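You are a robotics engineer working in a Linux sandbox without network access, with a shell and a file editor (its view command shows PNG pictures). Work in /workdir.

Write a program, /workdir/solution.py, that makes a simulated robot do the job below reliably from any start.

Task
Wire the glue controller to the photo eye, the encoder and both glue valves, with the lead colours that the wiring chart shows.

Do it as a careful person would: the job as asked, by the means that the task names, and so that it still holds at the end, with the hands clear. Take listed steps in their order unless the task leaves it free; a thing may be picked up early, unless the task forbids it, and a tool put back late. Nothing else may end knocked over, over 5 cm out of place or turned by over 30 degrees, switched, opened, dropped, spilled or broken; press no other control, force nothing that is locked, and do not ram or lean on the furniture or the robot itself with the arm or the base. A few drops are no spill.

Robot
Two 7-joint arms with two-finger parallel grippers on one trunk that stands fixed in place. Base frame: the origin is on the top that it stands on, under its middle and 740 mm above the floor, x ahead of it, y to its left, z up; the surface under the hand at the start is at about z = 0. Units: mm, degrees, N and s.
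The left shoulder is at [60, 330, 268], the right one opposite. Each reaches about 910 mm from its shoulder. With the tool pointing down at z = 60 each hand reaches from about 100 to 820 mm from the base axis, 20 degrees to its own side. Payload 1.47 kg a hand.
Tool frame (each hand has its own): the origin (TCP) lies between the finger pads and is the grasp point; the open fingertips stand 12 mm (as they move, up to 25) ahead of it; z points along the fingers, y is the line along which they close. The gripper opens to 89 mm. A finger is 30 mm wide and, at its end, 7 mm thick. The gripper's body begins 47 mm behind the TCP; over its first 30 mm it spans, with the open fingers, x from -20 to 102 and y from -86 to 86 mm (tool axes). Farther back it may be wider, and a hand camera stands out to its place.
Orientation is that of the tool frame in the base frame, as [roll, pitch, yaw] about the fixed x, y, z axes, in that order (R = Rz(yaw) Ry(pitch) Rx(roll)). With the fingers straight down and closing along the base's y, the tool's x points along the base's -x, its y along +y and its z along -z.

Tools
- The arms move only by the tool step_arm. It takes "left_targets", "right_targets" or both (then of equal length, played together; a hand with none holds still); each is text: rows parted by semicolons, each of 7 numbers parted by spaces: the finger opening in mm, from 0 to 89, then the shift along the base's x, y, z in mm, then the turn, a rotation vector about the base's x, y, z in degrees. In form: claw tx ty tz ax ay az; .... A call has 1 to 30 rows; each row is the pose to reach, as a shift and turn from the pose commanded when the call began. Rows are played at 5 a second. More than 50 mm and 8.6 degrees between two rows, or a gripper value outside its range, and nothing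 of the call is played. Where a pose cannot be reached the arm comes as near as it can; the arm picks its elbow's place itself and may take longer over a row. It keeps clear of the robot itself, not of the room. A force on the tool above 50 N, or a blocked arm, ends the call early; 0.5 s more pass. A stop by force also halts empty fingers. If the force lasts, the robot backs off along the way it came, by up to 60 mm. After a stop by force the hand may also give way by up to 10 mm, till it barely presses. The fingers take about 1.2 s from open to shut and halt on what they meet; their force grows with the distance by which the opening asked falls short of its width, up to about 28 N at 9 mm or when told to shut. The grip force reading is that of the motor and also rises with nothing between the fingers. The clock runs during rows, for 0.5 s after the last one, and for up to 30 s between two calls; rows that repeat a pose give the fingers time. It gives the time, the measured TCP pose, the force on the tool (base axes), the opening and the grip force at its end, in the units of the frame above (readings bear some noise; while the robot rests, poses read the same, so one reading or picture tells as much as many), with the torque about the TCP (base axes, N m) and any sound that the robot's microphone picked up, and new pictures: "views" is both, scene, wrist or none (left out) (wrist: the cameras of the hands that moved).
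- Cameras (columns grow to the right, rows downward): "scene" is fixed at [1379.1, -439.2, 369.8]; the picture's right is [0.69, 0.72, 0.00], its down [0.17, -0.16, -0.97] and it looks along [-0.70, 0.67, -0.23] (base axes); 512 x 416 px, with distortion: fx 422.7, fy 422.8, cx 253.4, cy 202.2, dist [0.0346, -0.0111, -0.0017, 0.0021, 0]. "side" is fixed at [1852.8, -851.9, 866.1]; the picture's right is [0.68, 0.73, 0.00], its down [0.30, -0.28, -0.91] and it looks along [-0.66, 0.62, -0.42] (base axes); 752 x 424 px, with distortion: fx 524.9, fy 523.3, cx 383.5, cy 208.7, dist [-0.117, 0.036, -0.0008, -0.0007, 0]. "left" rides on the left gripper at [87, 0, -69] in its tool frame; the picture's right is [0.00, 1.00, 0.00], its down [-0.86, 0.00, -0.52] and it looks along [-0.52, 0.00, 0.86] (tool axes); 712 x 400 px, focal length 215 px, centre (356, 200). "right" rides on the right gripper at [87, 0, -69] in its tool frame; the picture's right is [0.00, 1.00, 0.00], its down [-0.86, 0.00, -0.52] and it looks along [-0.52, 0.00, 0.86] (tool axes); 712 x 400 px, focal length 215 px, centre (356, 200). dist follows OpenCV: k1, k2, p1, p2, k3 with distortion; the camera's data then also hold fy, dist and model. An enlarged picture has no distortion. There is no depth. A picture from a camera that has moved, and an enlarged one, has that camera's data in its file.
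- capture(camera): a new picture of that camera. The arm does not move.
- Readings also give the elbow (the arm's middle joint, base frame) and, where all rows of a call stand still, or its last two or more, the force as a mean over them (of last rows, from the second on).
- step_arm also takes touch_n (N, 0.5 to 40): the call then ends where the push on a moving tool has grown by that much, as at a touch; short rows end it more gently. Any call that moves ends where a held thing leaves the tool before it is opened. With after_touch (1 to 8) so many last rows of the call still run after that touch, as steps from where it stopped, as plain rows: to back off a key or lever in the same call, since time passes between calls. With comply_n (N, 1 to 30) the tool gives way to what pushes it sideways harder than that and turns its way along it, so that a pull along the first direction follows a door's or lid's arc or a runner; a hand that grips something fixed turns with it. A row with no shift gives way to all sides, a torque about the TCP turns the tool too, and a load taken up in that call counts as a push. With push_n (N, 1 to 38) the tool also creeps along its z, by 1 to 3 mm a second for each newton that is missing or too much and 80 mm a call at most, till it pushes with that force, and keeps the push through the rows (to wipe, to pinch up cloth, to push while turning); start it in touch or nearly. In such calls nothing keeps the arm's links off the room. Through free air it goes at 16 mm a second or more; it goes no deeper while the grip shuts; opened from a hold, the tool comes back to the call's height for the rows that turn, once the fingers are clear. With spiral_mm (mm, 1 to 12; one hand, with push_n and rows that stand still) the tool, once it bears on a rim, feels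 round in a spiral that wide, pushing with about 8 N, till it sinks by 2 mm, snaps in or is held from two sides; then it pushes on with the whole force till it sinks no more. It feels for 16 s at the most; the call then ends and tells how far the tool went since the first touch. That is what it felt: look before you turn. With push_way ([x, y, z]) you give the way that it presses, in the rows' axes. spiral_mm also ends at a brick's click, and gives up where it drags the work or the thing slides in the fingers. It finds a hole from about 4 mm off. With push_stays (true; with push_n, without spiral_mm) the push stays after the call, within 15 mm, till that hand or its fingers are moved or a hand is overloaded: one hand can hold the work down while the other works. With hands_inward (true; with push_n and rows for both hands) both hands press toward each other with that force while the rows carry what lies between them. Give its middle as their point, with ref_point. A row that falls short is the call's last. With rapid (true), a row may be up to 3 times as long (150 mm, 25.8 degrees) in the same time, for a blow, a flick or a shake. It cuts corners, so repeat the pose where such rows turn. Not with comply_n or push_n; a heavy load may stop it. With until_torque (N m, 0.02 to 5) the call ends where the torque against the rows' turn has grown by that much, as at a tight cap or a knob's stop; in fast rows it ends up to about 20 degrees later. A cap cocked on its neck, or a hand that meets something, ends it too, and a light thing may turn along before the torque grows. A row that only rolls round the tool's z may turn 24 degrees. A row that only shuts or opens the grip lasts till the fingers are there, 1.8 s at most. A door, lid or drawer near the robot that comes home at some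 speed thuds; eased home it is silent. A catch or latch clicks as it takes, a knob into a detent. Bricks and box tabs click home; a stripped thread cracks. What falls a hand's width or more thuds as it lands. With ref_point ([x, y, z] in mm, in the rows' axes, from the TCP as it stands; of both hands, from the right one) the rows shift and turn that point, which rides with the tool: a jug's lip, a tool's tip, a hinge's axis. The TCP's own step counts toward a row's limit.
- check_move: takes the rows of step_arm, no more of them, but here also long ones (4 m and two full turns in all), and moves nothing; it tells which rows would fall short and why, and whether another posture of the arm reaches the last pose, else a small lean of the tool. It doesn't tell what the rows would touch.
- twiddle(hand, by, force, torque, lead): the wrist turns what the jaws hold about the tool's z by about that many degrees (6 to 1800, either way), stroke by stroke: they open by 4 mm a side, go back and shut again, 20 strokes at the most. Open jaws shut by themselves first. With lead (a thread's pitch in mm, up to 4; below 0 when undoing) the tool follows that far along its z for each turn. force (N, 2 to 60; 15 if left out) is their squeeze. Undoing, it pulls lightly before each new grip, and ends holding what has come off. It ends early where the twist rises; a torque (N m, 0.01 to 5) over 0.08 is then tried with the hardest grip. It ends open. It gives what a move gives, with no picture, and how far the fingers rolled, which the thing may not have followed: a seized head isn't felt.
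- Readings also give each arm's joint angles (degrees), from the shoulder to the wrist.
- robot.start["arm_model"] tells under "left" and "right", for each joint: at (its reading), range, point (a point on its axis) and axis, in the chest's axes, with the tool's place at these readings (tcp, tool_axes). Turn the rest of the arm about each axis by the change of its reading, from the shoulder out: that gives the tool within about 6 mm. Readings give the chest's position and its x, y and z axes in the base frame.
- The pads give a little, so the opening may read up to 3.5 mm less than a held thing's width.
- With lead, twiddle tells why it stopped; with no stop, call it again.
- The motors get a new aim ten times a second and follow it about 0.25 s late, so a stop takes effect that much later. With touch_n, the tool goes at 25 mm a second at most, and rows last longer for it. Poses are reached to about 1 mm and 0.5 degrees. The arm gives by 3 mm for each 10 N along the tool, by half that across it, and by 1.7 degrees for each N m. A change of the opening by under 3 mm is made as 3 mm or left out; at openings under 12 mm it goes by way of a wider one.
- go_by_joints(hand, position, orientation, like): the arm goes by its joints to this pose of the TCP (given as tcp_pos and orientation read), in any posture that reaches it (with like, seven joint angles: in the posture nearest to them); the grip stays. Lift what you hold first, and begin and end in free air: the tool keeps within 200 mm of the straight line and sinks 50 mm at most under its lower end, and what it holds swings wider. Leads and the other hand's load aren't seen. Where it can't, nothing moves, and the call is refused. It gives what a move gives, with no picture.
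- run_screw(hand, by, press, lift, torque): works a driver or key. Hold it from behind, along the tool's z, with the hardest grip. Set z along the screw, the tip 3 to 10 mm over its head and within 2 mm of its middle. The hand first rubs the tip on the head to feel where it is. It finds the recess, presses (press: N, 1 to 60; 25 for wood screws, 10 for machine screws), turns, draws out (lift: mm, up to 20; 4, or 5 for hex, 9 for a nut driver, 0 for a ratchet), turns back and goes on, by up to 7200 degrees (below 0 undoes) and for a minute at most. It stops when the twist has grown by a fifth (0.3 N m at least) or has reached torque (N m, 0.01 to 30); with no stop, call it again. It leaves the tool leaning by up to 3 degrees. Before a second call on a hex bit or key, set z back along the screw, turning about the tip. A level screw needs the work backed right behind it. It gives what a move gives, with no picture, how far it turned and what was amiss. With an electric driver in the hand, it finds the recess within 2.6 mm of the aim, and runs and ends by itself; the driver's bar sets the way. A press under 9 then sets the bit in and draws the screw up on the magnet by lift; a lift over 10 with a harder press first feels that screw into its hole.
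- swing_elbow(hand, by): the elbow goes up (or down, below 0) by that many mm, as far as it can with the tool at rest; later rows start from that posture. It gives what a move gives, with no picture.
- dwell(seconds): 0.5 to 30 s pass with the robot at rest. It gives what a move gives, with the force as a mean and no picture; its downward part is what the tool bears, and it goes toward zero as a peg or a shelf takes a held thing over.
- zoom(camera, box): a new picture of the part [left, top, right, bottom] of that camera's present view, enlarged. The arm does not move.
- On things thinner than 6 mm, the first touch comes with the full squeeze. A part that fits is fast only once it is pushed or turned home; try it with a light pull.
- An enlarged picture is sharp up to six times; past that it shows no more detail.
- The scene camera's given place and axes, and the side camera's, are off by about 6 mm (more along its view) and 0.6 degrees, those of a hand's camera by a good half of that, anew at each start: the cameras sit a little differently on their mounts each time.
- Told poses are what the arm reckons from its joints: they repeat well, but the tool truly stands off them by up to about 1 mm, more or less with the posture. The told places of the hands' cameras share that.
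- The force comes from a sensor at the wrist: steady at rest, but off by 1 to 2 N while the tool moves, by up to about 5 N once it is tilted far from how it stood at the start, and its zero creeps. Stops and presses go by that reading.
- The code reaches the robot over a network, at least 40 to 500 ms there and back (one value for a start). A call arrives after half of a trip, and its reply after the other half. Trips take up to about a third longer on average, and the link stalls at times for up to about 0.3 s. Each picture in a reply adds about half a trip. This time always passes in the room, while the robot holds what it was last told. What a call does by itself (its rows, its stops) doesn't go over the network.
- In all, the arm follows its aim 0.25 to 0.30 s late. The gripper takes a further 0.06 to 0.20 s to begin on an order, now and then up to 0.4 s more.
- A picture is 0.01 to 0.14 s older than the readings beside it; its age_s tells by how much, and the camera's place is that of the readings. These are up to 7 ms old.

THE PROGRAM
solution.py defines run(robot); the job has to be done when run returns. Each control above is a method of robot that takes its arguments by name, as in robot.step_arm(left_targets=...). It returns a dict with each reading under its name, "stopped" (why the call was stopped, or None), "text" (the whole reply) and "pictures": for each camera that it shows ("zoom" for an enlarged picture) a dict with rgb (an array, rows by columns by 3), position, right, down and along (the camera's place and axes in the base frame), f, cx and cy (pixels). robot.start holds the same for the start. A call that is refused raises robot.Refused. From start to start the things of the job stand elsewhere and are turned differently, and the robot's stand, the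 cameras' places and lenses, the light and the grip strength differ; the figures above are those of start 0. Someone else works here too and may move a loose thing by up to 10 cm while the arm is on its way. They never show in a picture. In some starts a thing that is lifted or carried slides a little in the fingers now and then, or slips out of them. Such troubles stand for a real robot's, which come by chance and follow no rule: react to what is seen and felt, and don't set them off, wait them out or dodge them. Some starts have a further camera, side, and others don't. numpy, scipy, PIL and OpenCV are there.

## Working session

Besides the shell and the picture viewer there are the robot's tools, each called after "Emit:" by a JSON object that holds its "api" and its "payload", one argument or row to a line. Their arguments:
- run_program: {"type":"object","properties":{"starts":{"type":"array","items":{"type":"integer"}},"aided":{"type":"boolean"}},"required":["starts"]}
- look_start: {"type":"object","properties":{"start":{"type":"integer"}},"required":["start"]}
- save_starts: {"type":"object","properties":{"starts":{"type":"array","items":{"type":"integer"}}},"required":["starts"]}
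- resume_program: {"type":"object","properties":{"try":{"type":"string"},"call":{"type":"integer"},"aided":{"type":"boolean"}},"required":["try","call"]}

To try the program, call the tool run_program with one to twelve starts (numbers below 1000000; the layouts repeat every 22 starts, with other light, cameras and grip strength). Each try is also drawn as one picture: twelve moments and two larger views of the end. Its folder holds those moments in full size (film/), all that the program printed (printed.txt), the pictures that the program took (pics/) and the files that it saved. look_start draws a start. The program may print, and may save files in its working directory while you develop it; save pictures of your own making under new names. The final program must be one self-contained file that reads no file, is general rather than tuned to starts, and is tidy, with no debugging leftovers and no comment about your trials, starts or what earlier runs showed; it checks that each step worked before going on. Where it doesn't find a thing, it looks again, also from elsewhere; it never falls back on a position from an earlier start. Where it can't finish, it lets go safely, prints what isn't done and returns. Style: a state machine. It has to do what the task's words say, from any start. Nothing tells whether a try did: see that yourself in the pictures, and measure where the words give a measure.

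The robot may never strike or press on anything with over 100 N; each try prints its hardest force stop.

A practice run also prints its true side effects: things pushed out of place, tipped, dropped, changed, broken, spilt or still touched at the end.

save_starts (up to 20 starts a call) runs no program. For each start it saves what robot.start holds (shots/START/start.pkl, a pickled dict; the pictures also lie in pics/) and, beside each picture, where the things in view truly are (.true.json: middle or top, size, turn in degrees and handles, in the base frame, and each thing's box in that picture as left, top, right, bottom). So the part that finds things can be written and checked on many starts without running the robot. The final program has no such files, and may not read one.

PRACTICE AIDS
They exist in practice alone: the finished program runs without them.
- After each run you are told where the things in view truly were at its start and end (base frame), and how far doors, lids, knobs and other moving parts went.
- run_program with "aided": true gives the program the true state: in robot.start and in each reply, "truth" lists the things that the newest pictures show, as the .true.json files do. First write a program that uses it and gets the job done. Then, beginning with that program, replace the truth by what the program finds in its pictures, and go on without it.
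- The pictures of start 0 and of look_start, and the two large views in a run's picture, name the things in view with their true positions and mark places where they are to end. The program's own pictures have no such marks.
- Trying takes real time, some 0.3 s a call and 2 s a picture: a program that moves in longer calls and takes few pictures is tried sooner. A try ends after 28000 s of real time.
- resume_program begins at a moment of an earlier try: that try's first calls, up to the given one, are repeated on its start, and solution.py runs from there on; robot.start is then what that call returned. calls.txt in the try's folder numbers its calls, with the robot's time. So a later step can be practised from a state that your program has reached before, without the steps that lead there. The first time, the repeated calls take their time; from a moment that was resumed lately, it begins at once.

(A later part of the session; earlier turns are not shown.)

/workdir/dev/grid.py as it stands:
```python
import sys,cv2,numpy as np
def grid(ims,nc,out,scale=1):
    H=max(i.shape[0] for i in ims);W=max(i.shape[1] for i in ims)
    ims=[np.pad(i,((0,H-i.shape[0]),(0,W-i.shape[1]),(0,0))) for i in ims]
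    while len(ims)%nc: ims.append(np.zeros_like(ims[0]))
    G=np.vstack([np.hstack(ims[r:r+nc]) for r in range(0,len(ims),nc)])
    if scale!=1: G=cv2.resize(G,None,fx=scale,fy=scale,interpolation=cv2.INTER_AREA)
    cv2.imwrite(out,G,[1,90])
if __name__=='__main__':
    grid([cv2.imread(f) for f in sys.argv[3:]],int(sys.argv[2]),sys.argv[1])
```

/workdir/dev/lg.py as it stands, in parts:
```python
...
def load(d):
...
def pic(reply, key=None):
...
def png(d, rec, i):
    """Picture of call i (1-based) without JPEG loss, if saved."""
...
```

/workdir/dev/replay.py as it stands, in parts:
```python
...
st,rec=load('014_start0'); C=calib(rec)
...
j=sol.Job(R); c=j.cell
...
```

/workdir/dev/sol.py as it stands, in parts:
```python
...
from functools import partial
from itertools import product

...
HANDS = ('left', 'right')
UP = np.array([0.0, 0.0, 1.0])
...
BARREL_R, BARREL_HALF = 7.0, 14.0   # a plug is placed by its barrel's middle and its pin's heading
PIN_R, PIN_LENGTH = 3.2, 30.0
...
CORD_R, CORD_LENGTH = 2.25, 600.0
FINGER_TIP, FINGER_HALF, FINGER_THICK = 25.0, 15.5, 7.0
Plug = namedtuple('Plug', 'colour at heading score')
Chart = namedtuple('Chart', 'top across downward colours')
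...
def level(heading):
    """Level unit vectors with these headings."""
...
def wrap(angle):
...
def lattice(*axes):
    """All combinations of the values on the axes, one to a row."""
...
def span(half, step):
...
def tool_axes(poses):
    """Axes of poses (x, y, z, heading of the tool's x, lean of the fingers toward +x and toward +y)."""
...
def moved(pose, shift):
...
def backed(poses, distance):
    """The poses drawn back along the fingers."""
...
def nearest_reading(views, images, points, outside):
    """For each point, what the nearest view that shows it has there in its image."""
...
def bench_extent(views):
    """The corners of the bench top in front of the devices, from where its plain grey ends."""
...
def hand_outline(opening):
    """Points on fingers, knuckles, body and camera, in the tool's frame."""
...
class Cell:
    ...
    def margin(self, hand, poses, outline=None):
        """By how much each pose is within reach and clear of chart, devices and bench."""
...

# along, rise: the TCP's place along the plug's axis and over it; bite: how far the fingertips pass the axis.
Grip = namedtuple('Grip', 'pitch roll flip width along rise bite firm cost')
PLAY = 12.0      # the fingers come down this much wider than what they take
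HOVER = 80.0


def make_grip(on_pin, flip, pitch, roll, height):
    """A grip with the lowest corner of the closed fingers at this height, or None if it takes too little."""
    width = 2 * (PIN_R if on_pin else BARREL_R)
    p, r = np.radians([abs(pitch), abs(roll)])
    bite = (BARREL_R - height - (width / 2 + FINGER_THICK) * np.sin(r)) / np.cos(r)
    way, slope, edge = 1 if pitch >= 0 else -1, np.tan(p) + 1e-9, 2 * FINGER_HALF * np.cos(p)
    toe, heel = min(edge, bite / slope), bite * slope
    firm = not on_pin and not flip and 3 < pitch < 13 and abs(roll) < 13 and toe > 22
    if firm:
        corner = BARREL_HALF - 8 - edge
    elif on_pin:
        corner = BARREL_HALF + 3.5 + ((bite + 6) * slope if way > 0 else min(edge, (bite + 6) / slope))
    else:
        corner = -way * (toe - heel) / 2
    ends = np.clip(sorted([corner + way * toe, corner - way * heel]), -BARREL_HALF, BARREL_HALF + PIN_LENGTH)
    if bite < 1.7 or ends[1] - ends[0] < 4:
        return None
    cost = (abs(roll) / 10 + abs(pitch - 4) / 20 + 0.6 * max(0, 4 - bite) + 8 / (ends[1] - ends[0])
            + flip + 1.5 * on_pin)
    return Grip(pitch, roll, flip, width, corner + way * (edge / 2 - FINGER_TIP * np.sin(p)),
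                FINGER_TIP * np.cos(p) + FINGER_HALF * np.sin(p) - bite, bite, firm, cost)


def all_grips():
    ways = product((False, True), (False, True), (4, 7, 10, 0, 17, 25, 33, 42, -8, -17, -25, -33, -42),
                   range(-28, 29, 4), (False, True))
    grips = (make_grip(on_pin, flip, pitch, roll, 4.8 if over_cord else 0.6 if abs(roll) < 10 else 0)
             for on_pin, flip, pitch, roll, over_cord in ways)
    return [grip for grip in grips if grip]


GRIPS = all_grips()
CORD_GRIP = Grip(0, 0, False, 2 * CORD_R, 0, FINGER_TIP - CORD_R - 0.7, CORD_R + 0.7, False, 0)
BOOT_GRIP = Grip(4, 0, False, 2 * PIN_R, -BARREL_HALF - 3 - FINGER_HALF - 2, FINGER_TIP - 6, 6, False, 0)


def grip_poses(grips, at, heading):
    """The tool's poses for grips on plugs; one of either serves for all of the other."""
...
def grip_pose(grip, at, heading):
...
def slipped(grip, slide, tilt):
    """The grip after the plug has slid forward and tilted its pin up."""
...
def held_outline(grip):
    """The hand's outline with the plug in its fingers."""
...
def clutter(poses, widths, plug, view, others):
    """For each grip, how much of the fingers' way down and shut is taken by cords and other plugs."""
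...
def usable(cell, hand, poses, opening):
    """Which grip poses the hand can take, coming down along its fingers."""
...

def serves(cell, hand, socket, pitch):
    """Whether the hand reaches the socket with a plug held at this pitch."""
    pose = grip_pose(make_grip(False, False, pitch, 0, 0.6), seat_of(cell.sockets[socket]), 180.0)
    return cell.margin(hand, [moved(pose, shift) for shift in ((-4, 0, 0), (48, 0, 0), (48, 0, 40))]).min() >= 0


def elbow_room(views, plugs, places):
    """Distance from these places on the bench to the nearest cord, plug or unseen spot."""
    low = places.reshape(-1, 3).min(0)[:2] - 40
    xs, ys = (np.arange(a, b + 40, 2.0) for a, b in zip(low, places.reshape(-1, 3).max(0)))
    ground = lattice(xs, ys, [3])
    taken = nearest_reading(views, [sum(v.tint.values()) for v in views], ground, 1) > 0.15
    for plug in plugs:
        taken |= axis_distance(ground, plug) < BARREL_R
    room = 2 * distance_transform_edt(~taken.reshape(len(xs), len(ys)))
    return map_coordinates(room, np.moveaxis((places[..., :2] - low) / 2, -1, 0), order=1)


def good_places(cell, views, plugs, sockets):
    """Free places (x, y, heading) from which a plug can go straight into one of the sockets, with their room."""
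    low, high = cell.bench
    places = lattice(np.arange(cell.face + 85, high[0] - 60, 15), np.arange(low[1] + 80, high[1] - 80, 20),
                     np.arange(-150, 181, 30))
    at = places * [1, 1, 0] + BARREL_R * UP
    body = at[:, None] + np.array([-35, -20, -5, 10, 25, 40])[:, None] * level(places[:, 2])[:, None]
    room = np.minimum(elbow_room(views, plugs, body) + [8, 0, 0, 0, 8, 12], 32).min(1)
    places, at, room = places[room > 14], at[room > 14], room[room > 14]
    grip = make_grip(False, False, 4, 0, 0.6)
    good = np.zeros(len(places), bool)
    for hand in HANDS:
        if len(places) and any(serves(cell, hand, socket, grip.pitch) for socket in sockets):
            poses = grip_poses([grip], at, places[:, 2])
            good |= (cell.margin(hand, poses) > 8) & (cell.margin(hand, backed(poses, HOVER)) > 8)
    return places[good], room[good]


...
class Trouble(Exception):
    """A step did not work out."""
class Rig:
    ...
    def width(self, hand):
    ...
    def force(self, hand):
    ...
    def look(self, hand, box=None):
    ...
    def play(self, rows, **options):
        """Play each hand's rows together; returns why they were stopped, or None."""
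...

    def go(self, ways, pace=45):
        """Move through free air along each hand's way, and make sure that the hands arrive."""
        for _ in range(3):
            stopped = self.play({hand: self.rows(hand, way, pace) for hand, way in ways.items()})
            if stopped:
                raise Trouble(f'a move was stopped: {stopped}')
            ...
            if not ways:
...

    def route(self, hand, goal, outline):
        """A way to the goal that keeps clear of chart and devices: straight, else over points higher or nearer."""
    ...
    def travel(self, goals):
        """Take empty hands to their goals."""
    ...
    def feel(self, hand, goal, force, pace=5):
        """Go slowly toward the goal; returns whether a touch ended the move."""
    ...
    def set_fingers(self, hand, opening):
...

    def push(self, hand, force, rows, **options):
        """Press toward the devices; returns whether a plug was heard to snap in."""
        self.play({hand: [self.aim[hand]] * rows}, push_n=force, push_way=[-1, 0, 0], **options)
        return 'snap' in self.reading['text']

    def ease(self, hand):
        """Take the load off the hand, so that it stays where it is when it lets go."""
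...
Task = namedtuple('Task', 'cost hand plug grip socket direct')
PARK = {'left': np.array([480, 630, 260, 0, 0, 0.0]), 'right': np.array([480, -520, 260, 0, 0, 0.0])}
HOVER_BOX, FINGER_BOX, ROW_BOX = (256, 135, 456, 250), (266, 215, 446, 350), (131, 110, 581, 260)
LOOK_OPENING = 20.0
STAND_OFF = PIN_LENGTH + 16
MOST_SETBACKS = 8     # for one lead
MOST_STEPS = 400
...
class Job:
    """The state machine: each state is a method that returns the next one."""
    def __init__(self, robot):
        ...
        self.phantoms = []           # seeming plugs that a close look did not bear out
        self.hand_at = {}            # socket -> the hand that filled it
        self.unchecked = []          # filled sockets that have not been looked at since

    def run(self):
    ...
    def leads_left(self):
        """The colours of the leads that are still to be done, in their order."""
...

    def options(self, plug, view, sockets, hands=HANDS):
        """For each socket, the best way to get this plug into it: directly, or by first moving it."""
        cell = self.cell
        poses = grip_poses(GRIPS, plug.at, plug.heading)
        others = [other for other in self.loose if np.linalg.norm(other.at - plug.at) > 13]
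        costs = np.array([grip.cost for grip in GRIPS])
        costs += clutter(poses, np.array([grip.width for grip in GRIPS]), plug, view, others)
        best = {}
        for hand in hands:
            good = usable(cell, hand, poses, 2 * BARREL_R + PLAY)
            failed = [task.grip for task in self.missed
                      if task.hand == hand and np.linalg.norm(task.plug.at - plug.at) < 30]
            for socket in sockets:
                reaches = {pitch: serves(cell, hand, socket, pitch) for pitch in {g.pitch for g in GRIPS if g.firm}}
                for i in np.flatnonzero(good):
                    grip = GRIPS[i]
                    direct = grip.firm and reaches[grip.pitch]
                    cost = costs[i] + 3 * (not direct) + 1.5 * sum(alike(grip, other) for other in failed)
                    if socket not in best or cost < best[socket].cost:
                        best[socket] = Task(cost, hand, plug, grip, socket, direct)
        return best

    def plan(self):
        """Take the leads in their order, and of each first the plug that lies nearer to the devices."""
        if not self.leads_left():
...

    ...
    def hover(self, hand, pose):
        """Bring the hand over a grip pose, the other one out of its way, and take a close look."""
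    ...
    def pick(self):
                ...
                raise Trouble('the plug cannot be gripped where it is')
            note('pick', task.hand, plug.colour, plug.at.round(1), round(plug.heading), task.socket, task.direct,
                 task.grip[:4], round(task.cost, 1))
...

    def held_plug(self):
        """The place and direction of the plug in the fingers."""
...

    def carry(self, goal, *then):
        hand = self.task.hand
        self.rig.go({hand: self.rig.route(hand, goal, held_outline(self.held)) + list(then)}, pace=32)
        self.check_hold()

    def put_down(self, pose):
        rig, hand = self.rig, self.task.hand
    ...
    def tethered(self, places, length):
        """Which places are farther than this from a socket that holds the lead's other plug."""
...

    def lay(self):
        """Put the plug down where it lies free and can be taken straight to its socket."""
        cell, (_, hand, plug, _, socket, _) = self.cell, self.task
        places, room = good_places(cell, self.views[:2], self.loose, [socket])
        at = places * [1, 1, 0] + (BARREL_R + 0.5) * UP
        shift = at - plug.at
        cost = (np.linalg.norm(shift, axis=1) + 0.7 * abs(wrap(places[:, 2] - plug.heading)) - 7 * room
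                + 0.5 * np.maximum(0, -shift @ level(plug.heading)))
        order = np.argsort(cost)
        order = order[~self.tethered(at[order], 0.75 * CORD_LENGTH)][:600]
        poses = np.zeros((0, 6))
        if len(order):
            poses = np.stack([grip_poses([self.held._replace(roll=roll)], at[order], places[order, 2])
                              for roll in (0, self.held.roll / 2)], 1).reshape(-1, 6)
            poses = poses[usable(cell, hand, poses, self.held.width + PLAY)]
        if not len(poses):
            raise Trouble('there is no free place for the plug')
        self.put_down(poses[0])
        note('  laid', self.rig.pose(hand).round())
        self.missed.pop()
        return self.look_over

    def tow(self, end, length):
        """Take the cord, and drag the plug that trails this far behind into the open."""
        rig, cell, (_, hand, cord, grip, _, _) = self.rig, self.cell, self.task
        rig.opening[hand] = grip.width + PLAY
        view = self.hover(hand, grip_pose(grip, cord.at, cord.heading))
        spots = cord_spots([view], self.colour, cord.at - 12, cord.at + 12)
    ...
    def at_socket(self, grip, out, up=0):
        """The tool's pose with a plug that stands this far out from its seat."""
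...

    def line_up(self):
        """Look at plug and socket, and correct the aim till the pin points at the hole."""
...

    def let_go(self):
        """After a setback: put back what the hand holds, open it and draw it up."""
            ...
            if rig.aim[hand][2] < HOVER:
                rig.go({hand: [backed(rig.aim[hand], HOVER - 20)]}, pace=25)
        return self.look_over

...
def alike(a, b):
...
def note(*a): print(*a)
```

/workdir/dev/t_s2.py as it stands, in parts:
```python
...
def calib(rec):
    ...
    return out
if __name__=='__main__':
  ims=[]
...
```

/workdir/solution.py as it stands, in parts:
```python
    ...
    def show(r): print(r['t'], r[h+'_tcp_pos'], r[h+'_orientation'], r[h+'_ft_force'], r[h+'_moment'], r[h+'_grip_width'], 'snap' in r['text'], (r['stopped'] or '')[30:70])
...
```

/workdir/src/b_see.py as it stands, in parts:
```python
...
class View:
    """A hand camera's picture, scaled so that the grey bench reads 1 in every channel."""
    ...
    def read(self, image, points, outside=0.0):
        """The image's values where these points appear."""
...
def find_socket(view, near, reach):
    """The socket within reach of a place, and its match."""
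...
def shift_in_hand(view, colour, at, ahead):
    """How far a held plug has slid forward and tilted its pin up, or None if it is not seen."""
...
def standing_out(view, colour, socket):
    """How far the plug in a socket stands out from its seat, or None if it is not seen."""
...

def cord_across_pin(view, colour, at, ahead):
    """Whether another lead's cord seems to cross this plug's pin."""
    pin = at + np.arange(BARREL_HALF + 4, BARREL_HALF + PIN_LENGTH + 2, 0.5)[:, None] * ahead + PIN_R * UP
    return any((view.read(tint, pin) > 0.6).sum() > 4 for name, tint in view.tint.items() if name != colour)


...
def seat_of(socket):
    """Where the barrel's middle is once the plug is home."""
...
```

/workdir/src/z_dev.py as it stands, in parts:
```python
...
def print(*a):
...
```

View /workdir/view/show.png

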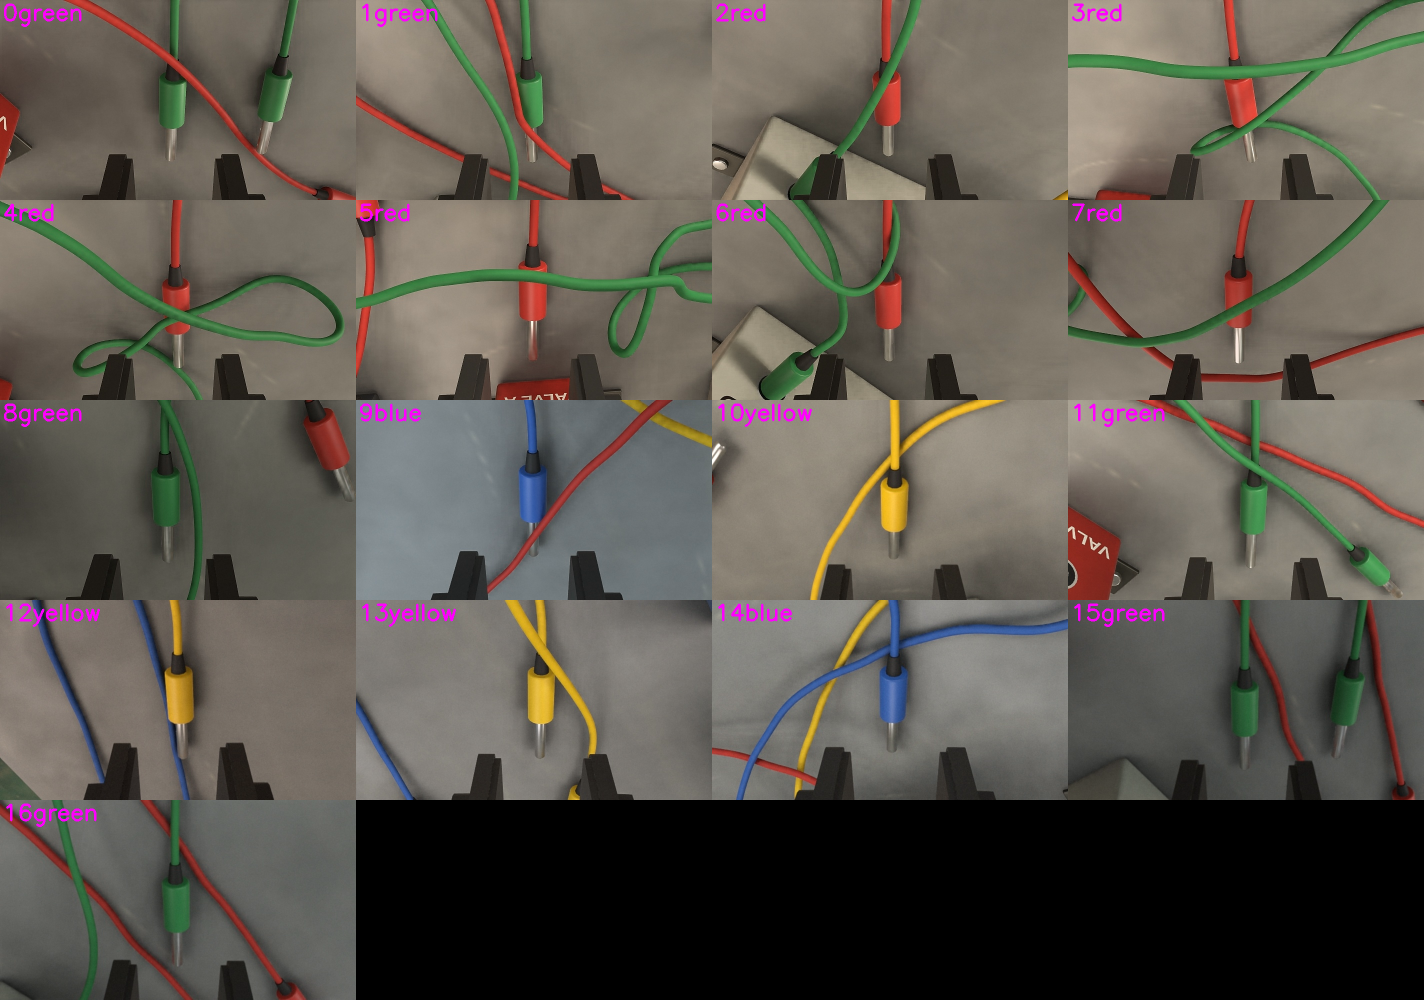

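```bash
cd /workdir && cp -r src src_015 && python3 - <<'EOF'
import re
def sub(path, old, new, n=1):
    s=open(path).read(); assert s.count(old)>=1, (path, old[:60]); 
    if n==1: assert s.count(old)==1, (path, old[:60], s.count(old))
    open(path,'w').write(s.replace(old,new))

# ---- seeing
sub('src/b_see.py', '''def cord_across_pin(view, colour, at, ahead):
    """Whether another lead's cord seems to cross this plug's pin."""
    pin = at + np.arange(BARREL_HALF + 4, BARREL_HALF + PIN_LENGTH + 2, 0.5)[:, None] * ahead + PIN_R * UP
    return any((view.read(tint, pin) > 0.6).sum() > 4 for name, tint in view.tint.items() if name != colour)
''', '''PIN_TOP = lattice(np.arange(BARREL_HALF + 4, BARREL_HALF + PIN_LENGTH + 2, 0.5), [0], [PIN_R])
BARREL_TOP = lattice(span(BARREL_HALF, 1.4), [-4.5, 0, 4.5], [BARREL_R - 1])


def cord_across(marks, view, colour, at, ahead):
    """Whether another lead's cord seems to cross these marks on a plug."""
    points = at + marks @ [ahead, np.cross(UP, ahead), UP]
    return any((view.read(tint, points) > 0.6).sum() > 4 for name, tint in view.tint.items() if name != colour)
''')

# ---- planning
P='src/c_plan.py'
sub(P, '''bite: how far the fingertips pass the axis.
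Grip = namedtuple('Grip', 'pitch roll flip width along rise bite firm cost')
PLAY = 12.0      # the fingers come down this much wider than what they take
HOVER = 80.0
''', '''bite: how far the fingertips pass the axis;
# steady: good enough to set the pin into a socket; firm: good enough to push the plug home, too.
Grip = namedtuple('Grip', 'pitch roll flip width along rise bite steady firm cost')
PLAY = 12.0      # the fingers come down this much wider than what they take
HOVER = 80.0
STAND_OFF, HALF_IN = PIN_LENGTH + 16, 12.0   # how far a plug stands out from its seat
''')
sub(P, '''    firm = not on_pin and not flip and 3 < pitch < 13 and abs(roll) < 13 and toe > 22
''', '''    steady = not on_pin and not flip and -10 < pitch < 35 and bite > 3.3
    firm = steady and 3 < pitch < 13 and abs(roll) < 13 and toe > 22
''')
sub(P, "- bite, bite, firm, cost)", "- bite, bite, steady, firm, cost)")
sub(P, "4.8 if over_cord else 0.6 if abs(roll) < 10 else 0)", "4.8 if over_cord else -0.2)")
sub(P, '''CORD_GRIP = Grip(0, 0, False, 2 * CORD_R, 0, FINGER_TIP - CORD_R - 0.7, CORD_R + 0.7, False, 0)
BOOT_GRIP = Grip(4, 0, False, 2 * PIN_R, -BARREL_HALF - 3 - FINGER_HALF - 2, FINGER_TIP - 6, 6, False, 0)
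''', '''BEST_GRIP = min(GRIPS, key=lambda grip: grip.cost)
CORD_GRIP = Grip(0, 0, False, 2 * CORD_R, 0, FINGER_TIP - CORD_R - 0.7, CORD_R + 0.7, False, False, 0)
BOOT_GRIP = Grip(4, 0, False, 2 * PIN_R, -BARREL_HALF - FINGER_HALF - 5, FINGER_TIP - 8, 8, False, False, 0)
''')
s=open(P).read()
a=s.index('def serves('); b=s.index('def elbow_room')
s=s[:a]+'''def serves(cell, hand, socket, grips):
    """With which of the grips the hand can bring a plug into the socket."""
    poses = grip_poses([grip._replace(roll=0) for grip in grips], seat_of(cell.sockets[socket]), 180.0)
    good = np.array([grip.steady for grip in grips])
    for shift, outline in (((-4, 0, 0), None), ((STAND_OFF + 2, 0, 0), None), ((STAND_OFF + 2, 0, 40), None),
                           ((HALF_IN, 0, 0), hand_outline(2 * BARREL_R + PLAY))):
        if good.any():
            good[good] = cell.margin(hand, moved(poses[good], shift), outline) >= 0
    return good & any(grip.firm for grip in compress(grips, good))


'''+s[b:]
open(P,'w').write(s)
sub(P, '''    grip = make_grip(False, False, 4, 0, 0.6)
    good = np.zeros(len(places), bool)
    for hand in HANDS:
        if len(places) and any(serves(cell, hand, socket, grip.pitch) for socket in sockets):
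            poses = grip_poses([grip], at, places[:, 2])
''', '''    good = np.zeros(len(places), bool)
    for hand in HANDS:
        if len(places) and serves(cell, hand, socket, [BEST_GRIP])[0]:
            poses = grip_poses([BEST_GRIP], at, places[:, 2])
''')
sub(P, '''def good_places(cell, views, plugs, sockets):
    """Free places (x, y, heading) from which a plug can go straight into one of the sockets, with their room."""''',
'''def good_places(cell, views, plugs, socket):
    """Free places (x, y, heading) from which a plug can go straight into the socket, with their room."""''')
sub('src/a_head.py', 'from itertools import product', 'from itertools import compress, product')

# ---- moving
M='src/d_move.py'
sub(M, "def go(self, ways, pace=45):", "def go(self, ways, pace=45, **options):")
sub(M, "for hand, way in ways.items()})\n            if stopped:", "for hand, way in ways.items()}, **options)\n            if stopped:")
sub(M, '''    def push(self, hand, force, rows, **options):
        """Press toward the devices; returns whether a plug was heard to snap in."""
        self.play({hand: [self.aim[hand]] * rows}, push_n=force, push_way=[-1, 0, 0], **options)
        return 'snap' in self.reading['text']
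''', '''    def search(self, hand):
        """Feel round for the hole that a pin has missed."""
        self.play({hand: [self.aim[hand]] * 4}, push_n=10, push_way=[-1, 0, 0], spiral_mm=7)

    def push(self, hand, force, rows):
        """Press toward the devices, and a little down so as not to ride off the plug; returns whether it snapped in."""
        self.play({hand: [self.aim[hand]] * rows}, push_n=force, push_way=[-1, 0, -0.08], comply_n=1)
        return 'snap' in self.reading['text']
''')

# ---- job
J='src/e_job.py'
sub(J, "(266, 215, 446, 350), (131", "(256, 200, 456, 350), (131")
sub(J, "STAND_OFF = PIN_LENGTH + 16\nMOST_SETBACKS = 8 ", "MOST_SETBACKS = 10")
sub(J, '''        self.hand_at = {}            # socket -> the hand that filled it
        self.unchecked = []          # filled sockets that have not been looked at since
''', '''        self.laid = []               # where the plug in work has been put down before
        self.hand_at = {}            # socket -> the hand that filled it
        self.doubtful = None         # a socket where a plug was put in but not heard to snap
        self.unchecked = []          # filled sockets that have not been looked at since
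''')
s=open(J).read()
a=s.index('    def options('); b=s.index('    def plan(self)')
s=s[:a]+'''    def options(self, plug, view, sockets, hands=HANDS):
        """For each socket, the best way to get this plug into it: directly, or by first moving it."""
        cell = self.cell
        poses = grip_poses(GRIPS, plug.at, plug.heading)
        others = [other for other in self.loose if np.linalg.norm(other.at - plug.at) > 13]
        widths, firm, costs = np.array([(grip.width, grip.firm, grip.cost) for grip in GRIPS]).T
        costs += clutter(poses, widths, plug, view, others)
        if cord_across(BARREL_TOP, view, plug.colour, plug.at, level(plug.heading)):
            costs += 5 * (widths == 2 * BARREL_R)
        best = {}
        for hand in hands:
            good = usable(cell, hand, poses, 2 * BARREL_R + PLAY)
            failed = [task.grip for task in self.missed
                      if task.hand == hand and np.linalg.norm(task.plug.at - plug.at) < 30]
            own = costs + [1.5 * sum(alike(grip, other) for other in failed) for grip in GRIPS]
            for socket in sockets if good.any() else ():
                direct = serves(cell, hand, socket, GRIPS)
                total = np.where(good, own + np.where(direct, 2 * (1 - firm), 3), np.inf)
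                i = total.argmin()
                if socket not in best or total[i] < best[socket].cost:
                    best[socket] = Task(total[i], hand, plug, GRIPS[i], socket, direct[i])
        return best

'''+s[b:]
a=s.index("            note('pick'"); b=s.index('    def held_plug(self)')
s=s[:a]+'''            note('pick', task.hand, plug.colour, plug.at.round(1), round(plug.heading), task.socket, task.direct, task.grip[:4], round(task.cost, 1))
        self.task = task
        marks, way = (PIN_TOP, -1) if task.grip.width == 2 * BARREL_R else (BARREL_TOP, 1)
        self.take(draw=way * cord_across(marks, view, self.colour, task.plug.at, level(task.plug.heading)))
        return self.insert if task.direct else self.lay

    def take(self, draw=0):
        """Feel down to the bench, shut the fingers and lift; first draw the plug forward or back from under a cord."""
        rig, (_, hand, plug, grip, _, _) = self.rig, self.task
        self.missed.append(self.task)
        self.unchecked = list(self.cell.filled)
        pose = grip_pose(grip, plug.at, plug.heading)
        dip = PLAY / 2 * abs(np.sin(np.radians(grip.roll)))   # the lower finger rises by this as it shuts
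        rig.opening[hand] = grip.width + PLAY
        rig.travel({hand: backed(pose, 45)})
        rig.go({hand: [backed(pose, 19)]})
        touched = rig.feel(hand, moved(pose, UP * (dip + 1.5)), 6)
        short = rig.pose(hand)[2] - pose[2] - dip - 1.5
        if short < (1.3 if touched else 2.5):
            rig.play({hand: rig.rows(hand, [moved(pose, -UP * (0 if touched else max(0, short)))], 5)})
        elif grip.bite - short < 3:
            raise Trouble('the fingers came down on something')
        note('  down', touched, round(short, 1), rig.force(hand))
        rig.set_fingers(hand, 0)
        note('  closed', rig.force(hand), rig.width(hand), (rig.pose(hand) - pose).round(1)[:3], 'DRAW' * abs(draw))
        self.held = grip._replace(rise=grip.rise + rig.pose(hand)[2] - pose[2])
        self.check_hold()
        clear = moved(pose, 4 * UP + draw * (PIN_LENGTH + 8) * level(plug.heading))
        if draw and usable(self.cell, hand, clear[None], grip.width)[0]:
            self.move_held([moved(pose, 3 * UP), clear, backed(clear, HOVER)], 20)
        else:
            self.move_held([backed(pose, HOVER)], 25)

    def holds(self):
        return -2.5 < self.rig.width(self.task.hand) - self.held.width < 1.2

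    def check_hold(self):
        if not self.holds():
            self.held = None
            raise Trouble(f'the fingers do not hold the lead as they should ({self.rig.width(self.task.hand):.1f} mm)')

    def move_held(self, way, pace):
        """Move what the fingers hold; a cord is never pulled hard."""
        guard = {'touch_n': 12} if self.task.grip == CORD_GRIP else {}
        self.rig.go({self.task.hand: way}, pace, **guard)
        self.check_hold()

'''+s[b:]
a=s.index('    def carry('); b=s.index('    def put_down(')
s=s[:a]+'''    def carry(self, goal, *then):
        self.move_held(self.rig.route(self.task.hand, goal, held_outline(self.held)) + list(then), 32)

'''+s[b:]
a=s.index('    def lay(self)'); b=s.index('    def tow(self')
s=s[:a]+'''    def lay(self):
        """Put the plug down where it lies free and can be taken straight to its socket."""
        cell, (_, hand, plug, _, socket, _) = self.cell, self.task
        places, room = good_places(cell, self.views[:2], self.loose, socket)
        at = places * [1, 1, 0] + (BARREL_R + 0.5) * UP
        shift = at - plug.at
        # A plug that is pushed back against its cord tends to spring away again.
        cost = (np.linalg.norm(shift, axis=1) + 0.7 * abs(wrap(places[:, 2] - plug.heading)) - 7 * room
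                + np.maximum(0, -shift @ level(plug.heading))
                + sum(2 * np.maximum(0, 90 - np.linalg.norm(at - place, axis=1)) for place in self.laid))
        order = np.argsort(cost)
        order = order[~self.tethered(at[order], 0.75 * CORD_LENGTH)][:600]
        poses = np.zeros((0, 6))
        if len(order):
            poses = np.stack([grip_poses([self.held._replace(roll=roll)], at[order], places[order, 2])
                              for roll in (0, self.held.roll / 2)], 1).reshape(-1, 6)
            poses = poses[usable(cell, hand, poses, self.held.width + PLAY)]
        if not len(poses):
            raise Trouble('there is no free place for the plug')
        self.put_down(poses[0])
        note('  laid', poses[0].round())
        self.laid.append(moved(poses[0], FINGER_TIP * tool_axes(poses[0])[0, :, 2])[:3])
        self.setbacks[self.colour] += 0.5
        self.missed.pop()
        return self.look_over

'''+s[b:]
a=s.index('    def line_up('); b=s.index('    def let_go(')
s=s[:a]+'''    def way_to_go(self):
        """How far the plug in the fingers stands out from its seat."""
        return self.held_plug()[0][0] - seat_of(self.cell.sockets[self.task.socket])[0]

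    def see_held(self):
        """Measure how the plug sits in the fingers; returns the view and the shift, or None if it is not seen."""
        view = self.rig.look(self.task.hand, FINGER_BOX)
        shift = shift_in_hand(view, self.colour, *self.held_plug())
        note('  in hand', shift)
        if self.task.grip.pitch > 20:   # seen too nearly from behind
            shift = np.zeros(2)
        if shift is not None:
            self.held = slipped(self.held, *shift)
        return view, shift

    def line_up(self):
        """Look at plug and socket, and correct the aim till the pin points at the hole."""
        rig, cell, (_, hand, _, grip, name, _) = self.rig, self.cell, self.task
        for _ in range(3):
            view, shift = self.see_held()
            if shift is None:
                raise Trouble('the plug cannot be seen in the fingers')
            if cord_across(PIN_TOP, view, self.colour, *self.held_plug()):
                raise Trouble('a cord has caught on the pin')
            place, match = find_socket(view, cell.sockets[name], 7)
            note('  socket', (place - cell.sockets[name]).round(1)[:2], round(match, 2))
            aside = place[1] - cell.sockets[name][1] if match > 0.55 else 0
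            cell.sockets[name][1] += aside
            way = [self.at_socket(self.held, out) for out in (STAND_OFF, 5)]
            if (abs(self.held.along - grip.along) > 10 or abs(self.held.pitch - grip.pitch) > 14
                    or self.held.pitch < -10 or cell.margin(hand, way).min() < -3):
                raise Trouble('the plug has slipped in the fingers')
            if abs(aside) < 2.5 and abs(shift[1]) < 5:
                return
            rig.go({hand: way[:1]})

    def insert(self):
        """Line the pin up with its socket and feel it in."""
        rig, hand, name = self.rig, self.task.hand, self.task.socket
        self.carry(self.at_socket(self.held, STAND_OFF, 40), self.at_socket(self.held, STAND_OFF))
        for _ in range(3):
            self.line_up()
            rig.go({hand: [self.at_socket(self.held, PIN_LENGTH + 8)]})
            self.doubtful, self.hand_at[name] = name, hand
            rig.feel(hand, self.at_socket(self.held, PIN_LENGTH - 12), 7, pace=4)
            note('  felt', round(self.way_to_go(), 1), rig.force(hand))
            if self.way_to_go() > PIN_LENGTH - 5:
                rig.search(hand)
                if self.holds():
                    self.see_held()
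                note('  spiral', round(self.way_to_go(), 1), rig.force(hand), rig.width(hand), (rig.pose(hand) - self.at_socket(self.held, self.way_to_go())).round(1))
            if self.way_to_go() <= PIN_LENGTH - 5 or not self.holds():
                return self.push_home
            self.move_held([moved(rig.aim[hand], (12, 0, 0)), self.at_socket(self.held, STAND_OFF)], 10)
        raise Trouble('the pin did not find the socket')

    def push_home(self):
        """Push the plug in till it snaps; with a weak grip only so far that it stays in the socket."""
        rig, (_, hand, _, grip, name, _) = self.rig, self.task
        if not grip.firm and self.holds() and self.way_to_go() > HALF_IN:
            rig.feel(hand, moved(rig.pose(hand), (HALF_IN - self.way_to_go(), 0, 0)), 14, pace=4)
            note('  half in', round(self.way_to_go(), 1), rig.force(hand), rig.width(hand))
        for rows in (9, 6):
            if grip.firm and self.doubtful and self.holds() and rig.push(hand, 34, rows):
                self.doubtful = None
                self.cell.filled.add(name)
                self.unchecked.append(name)
        note('  pushed', not self.doubtful, round(self.way_to_go(), 1), rig.force(hand), rig.width(hand), (rig.pose(hand) - self.at_socket(self.held, self.way_to_go())).round(1))
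        self.laid = []
        self.leave_socket()
        if self.doubtful:
            return self.inspect
        self.missed.pop()
        return self.look_over

    def leave_socket(self):
        rig, hand, self.held = self.rig, self.task.hand, None
        rig.ease(hand)
        rig.set_fingers(hand, 2 * BARREL_R + PLAY)
        rig.go({hand: [moved(rig.aim[hand], shift) for shift in ((9, 0, 2), (12, 0, 28), (22, 0, 75))]})

    def inspect(self):
        """Look closely at a socket: a plug that may not be home is pressed, a lost one fetched again."""
        cell, name, doubtful = self.cell, self.doubtful or self.unchecked.pop(), bool(self.doubtful)
        hand, self.colour, self.doubtful = self.hand_at[name], self.colour_of[name], None
        self.task = Task(0, hand, None, BOOT_GRIP, name, True)
        self.rig.opening[hand] = 2 * BARREL_R + PLAY
        for out, up in ((-8, 2), (15, -13), (-25, 15)):
            view = self.hover(hand, self.at_socket(BOOT_GRIP, out, up))
            proud = standing_out(view, self.colour, cell.sockets[name])
            empty = find_socket(view, cell.sockets[name], 3)[1] > 0.7
            note('inspect', name, proud, round(find_socket(view, cell.sockets[name], 3)[1], 2))
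            if proud is not None or empty:
                break
        if empty:
            cell.filled.discard(name)
            raise Trouble(f'there is no plug in {name}')
        cell.filled.add(name)
        if doubtful or (proud is not None and proud > 6.5):
            if self.setbacks[self.colour] <= MOST_SETBACKS:
                return partial(self.press_home, HALF_IN + 5 if proud is None else proud)
            cell.filled.remove(name)
        return self.inspect if self.unchecked and not self.leads_left() else self.look_over

    def press_home(self, proud):
        """Shut the fingers round the boot of a plug that stands out, and push on the barrel's shoulder."""
        rig, hand, name = self.rig, self.task.hand, self.task.socket
        self.unchecked.append(name)
        self.setbacks[self.colour] += 0.5
        pose = self.at_socket(BOOT_GRIP, proud)
        rig.go({hand: [moved(pose, 45 * UP), moved(pose, 22 * UP)]})
        rig.feel(hand, pose, 8)
        rig.set_fingers(hand, 0)
        note('  on boot', rig.width(hand), (rig.pose(hand) - pose).round(1)[:3])
        if rig.width(hand) < 1:
            self.cell.filled.remove(name)
            self.unchecked.pop()
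            raise Trouble(f'there is no plug in {name}')
        rig.push(hand, 38, 11)
        note('  press', 'snap' in rig.reading['text'], rig.force(hand), rig.width(hand), (rig.pose(hand) - pose).round(1))
        self.leave_socket()
        return self.inspect

'''+s[b:]
s=s.replace('''                rig.go({hand: [backed(rig.aim[hand], HOVER - 20)]}, pace=25)
        return self.look_over''','''                rig.go({hand: [backed(rig.aim[hand], HOVER - 20)]}, pace=25)
        return self.inspect if self.doubtful else self.look_over''')
open(J,'w').write(s)
EOF
cat > dev/build.sh <<'EOF'
#!/bin/sh
# build.sh: development build; build.sh final: the program alone
cd /workdir
cat src/a_head.py src/b_see.py src/c_plan.py src/d_move.py src/e_job.py > dev/sol.py
if [ "$1" = final ]; then sed '/^ *note(/d' dev/sol.py | sed -e :a -e '/^\n*$/{$d;N;ba' -e '}' > solution.py
else cat dev/sol.py src/z_dev.py > solution.py; fi
echo "def note(*a): print(*a)" >> dev/sol.py
python3 -c "import sys; sys.path.insert(0,'dev'); import sol"
EOF
sh dev/build.sh && cat > dev/t_serve.py <<'EOF'
exec(open('dev/replay.py').read().split('import time')[0])
import time
c.filled=set()
for n in c.sockets:
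    c.filled=set(c.sockets)-{n}
    for h in sol.HANDS:
        t=time.process_time(); g=sol.serves(c,h,n,sol.GRIPS)
        if g.any():
            j.task=sol.Task(0,h,None,None,n,True)
            print(n,h,sorted({x.pitch for x,k in zip(sol.GRIPS,g) if k}),'boot margin',c.margin(h,[j.at_socket(sol.BOOT_GRIP._replace(pitch=p),0) for p in (4,-4)],sol.hand_outline(8)).round(),round(time.process_time()-t,2))
print(len(sol.GRIPS), sol.BEST_GRIP, sorted({(g.pitch,abs(g.roll)) for g in sol.GRIPS if g.firm}))
c.filled=set(); t=time.process_time(); j.plan(); print(j.task,time.process_time()-t)
EOF
python3 dev/t_serve.py
cat > dev/t_cover.py <<'EOF'
from lg import *
import sol,re,glob,os
from t_s2 import calib
for d in sorted(glob.glob('/workdir/runs/015_start*')):
    d=os.path.basename(d); st,rec=load(d); C=calib(rec); out=[]
    for l in open(f'/workdir/runs/{d}/notes.txt'):
        m=re.match(r'\[(\d+)\] pick (\w+) (\w+) \[ *([-\d.]+) +([-\d.]+) .*\] (-?\d+) ',l)
        if m:
            v=sol.View(pic(rec[int(m[1])-1][2]),*C[m[2]]); a=(v,m[3],np.array([float(m[4]),float(m[5]),7]),sol.level(float(m[6])))
            b,p=sol.cord_across(sol.BARREL_TOP,*a),sol.cord_across(sol.PIN_TOP,*a)
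            if b or p: out.append(m[1]+'B'*b+'P'*p)
    print(d,out)
EOF
python3 dev/t_cover.py 2>&1 | tail -12
```

```text
PHOTO EYE right [-8, 0, 4, 7, 10, 17] boot margin [21. 11.] 0.01
VALVE B right [-8, 0, 4, 7, 10, 17] boot margin [21. 11.] 0.01
GLUE 1 left [0, 4, 7, 10, 17] boot margin [26. 22.] 0.01
TRIGGER left [0, 4, 7, 10, 17, 25] boot margin [26. 22.] 0.01
GLUE 2 left [0, 4, 7, 10, 17, 25] boot margin [26. 22.] 0.01
SPEED left [0, 4, 7, 10, 17, 25] boot margin [26. 22.] 0.01
VALVE A left [-8, 0, 4, 7, 10, 17] boot margin [21. 11.] 0.01
ENCODER left [-8, 0, 4, 7, 10, 17] boot margin [21. 11.] 0.01
728 Grip(pitch=4, roll=0, flip=False, width=14.0, along=np.float64(-11.206154622630407), rise=np.float64(18.820326599529547), bite=np.float64(7.2), steady=np.True_, firm=np.True_, cost=np.float64(0.4)) [(4, 0), (4, 4), (4, 8), (4, 12), (7, 0), (7, 4), (7, 8), (7, 12), (10, 0), (10, 4), (10, 8), (10, 12)]
Task(cost=np.float64(0.4), hand='right', plug=Plug(colour='yellow', at=array([639.50046843,  -8.01341405,   7.        ]), heading=np.float64(92.0), score=1.6940637826919556), grip=Grip(pitch=4, roll=0, flip=False, width=14.0, along=np.float64(-11.206154622630407), rise=np.float64(18.820326599529547), bite=np.float64(7.2), steady=np.True_, firm=np.True_, cost=np.float64(0.4)), socket='PHOTO EYE', direct=np.True_) 0.37009852200000015
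015_start0 ['184B']
015_start1 ['101B', '113BP', '280B', '299B', '311B', '313BP', '315B', '334B', '384B']
015_start12 ['439P']
015_start13 ['245P']
015_start15 ['227B']
015_start16 ['59P']
015_start20 []
015_start4 []
015_start6 []
015_start7 ['107P']
```

```bash
cd /workdir && cat > dev/t_lay.py <<'EOF'
"""t_lay.py RUN call colour socket: top view at a survey, with the plan and lay places."""
from lg import *
import sol,re
from t_s2 import calib
def restore(d,i):
    st,rec=load(d); C=calib(rec)
    class R: start=st; Refused=ValueError
    j=sol.Job(R); c=j.cell; T=open(f'/workdir/runs/{d}/notes.txt').read()
    c.sockets={k:np.array(v+[45.]) for k,v in eval(re.search(r"\{'GLUE 1.*\}",T)[0]).items()}
    m=re.search(r'chart \[ *([-\d.]+) +([-\d.]+) +([-\d.]+)\] ([-\d.]+)',T); f=sol.level(np.array(float(m[4])-90))
    c.chart=sol.Chart(np.array([float(m[k]) for k in (1,2,3)]),np.cross(sol.UP,f),f*.5-sol.UP*.866,None)
    for names,col in zip(sol.ROWS,('red','yellow','blue','green')): j.colour_of.update(dict.fromkeys(names,col))
    j.views=[sol.View(png(d,rec,k+1),*C[rec[k][1]['camera']]) for k in (i-2,i-1)]
    c.bench=sol.bench_extent(j.views)
    line=re.search(r'\[%d\] loose.*'%i,T)[0]
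    j.loose=[sol.Plug({'r':'red','y':'yellow','g':'green','b':'blue'}[a],np.array([float(x),float(y),7]),float(h),1.7) for a,x,y,h in re.findall(r'(\w)\(([-\d]+),([-\d]+),([-\d]+)\|',line)]
    c.filled={n for k,n in re.findall(r'\[(\d+)\]   done ([A-Z]+(?: [A-Z12]+)?) [\d.]+\n',T) if int(k)<i}
    return j
def top(j,s=1.2):
    xs,ys=np.arange(540,900,1/s),np.arange(-400,700,1/s); g=sol.lattice(xs,ys,[3])
    im=np.stack([sol.nearest_reading(j.views,[v.rgb[...,k] for v in j.views],g,0) for k in (2,1,0)],-1).reshape(len(xs),len(ys),3)
    return np.clip(im*140,0,255).astype(np.uint8).copy(), lambda p:(int((p[1]+400)*s),int((p[0]-540)*s))
if __name__=='__main__':
    ims=[]
    for i in sys.argv[2:]:
        j=restore(sys.argv[1],int(i)); j.plan(); t=j.task; print(t.cost,t.hand,t.plug.at,t.grip[:4],t.socket,t.direct)
        im,px=top(j); j.held=t.grip; P=[]
        j.put_down=P.append
        for k in range(4):
            j.missed.append(t); j.lay(); a=j.laid[-1]
            cv2.arrowedLine(im,px(a),px(a-40*sol.level(P[-1][3]+180*t.grip.flip)),(255,0,255),2); cv2.putText(im,str(k),px(a),0,0.6,(0,0,0),2)
        ims.append(im)
    cv2.imwrite('/workdir/view/show.png',np.vstack(ims))
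EOF
python3 dev/t_lay.py 015_start12 191 223
```

```text
8.30481472773914 left [832.  39.   7.] (-8, -24, False, 6.4) VALVE B False
  laid [712.   8.  31. -90.   0.  -8.]
  laid [707. -12.  31. -91.  12.  -8.]
  laid [652.  68.  31. -90.   0.  -8.]
  laid [ 741.  -14.   31. -121.    6.  -13.]
6.201886792521182 left [777.  34.   7.] (0, -12, False, 6.4) VALVE B False
  laid [697.  41.  27. -90.   0.   0.]
  laid [710.   1.  27. -90.   6.   0.]
  laid [652.   1.  27. -90.   0.   0.]
  laid [710.   1.  27. -90.   6.   0.]
```

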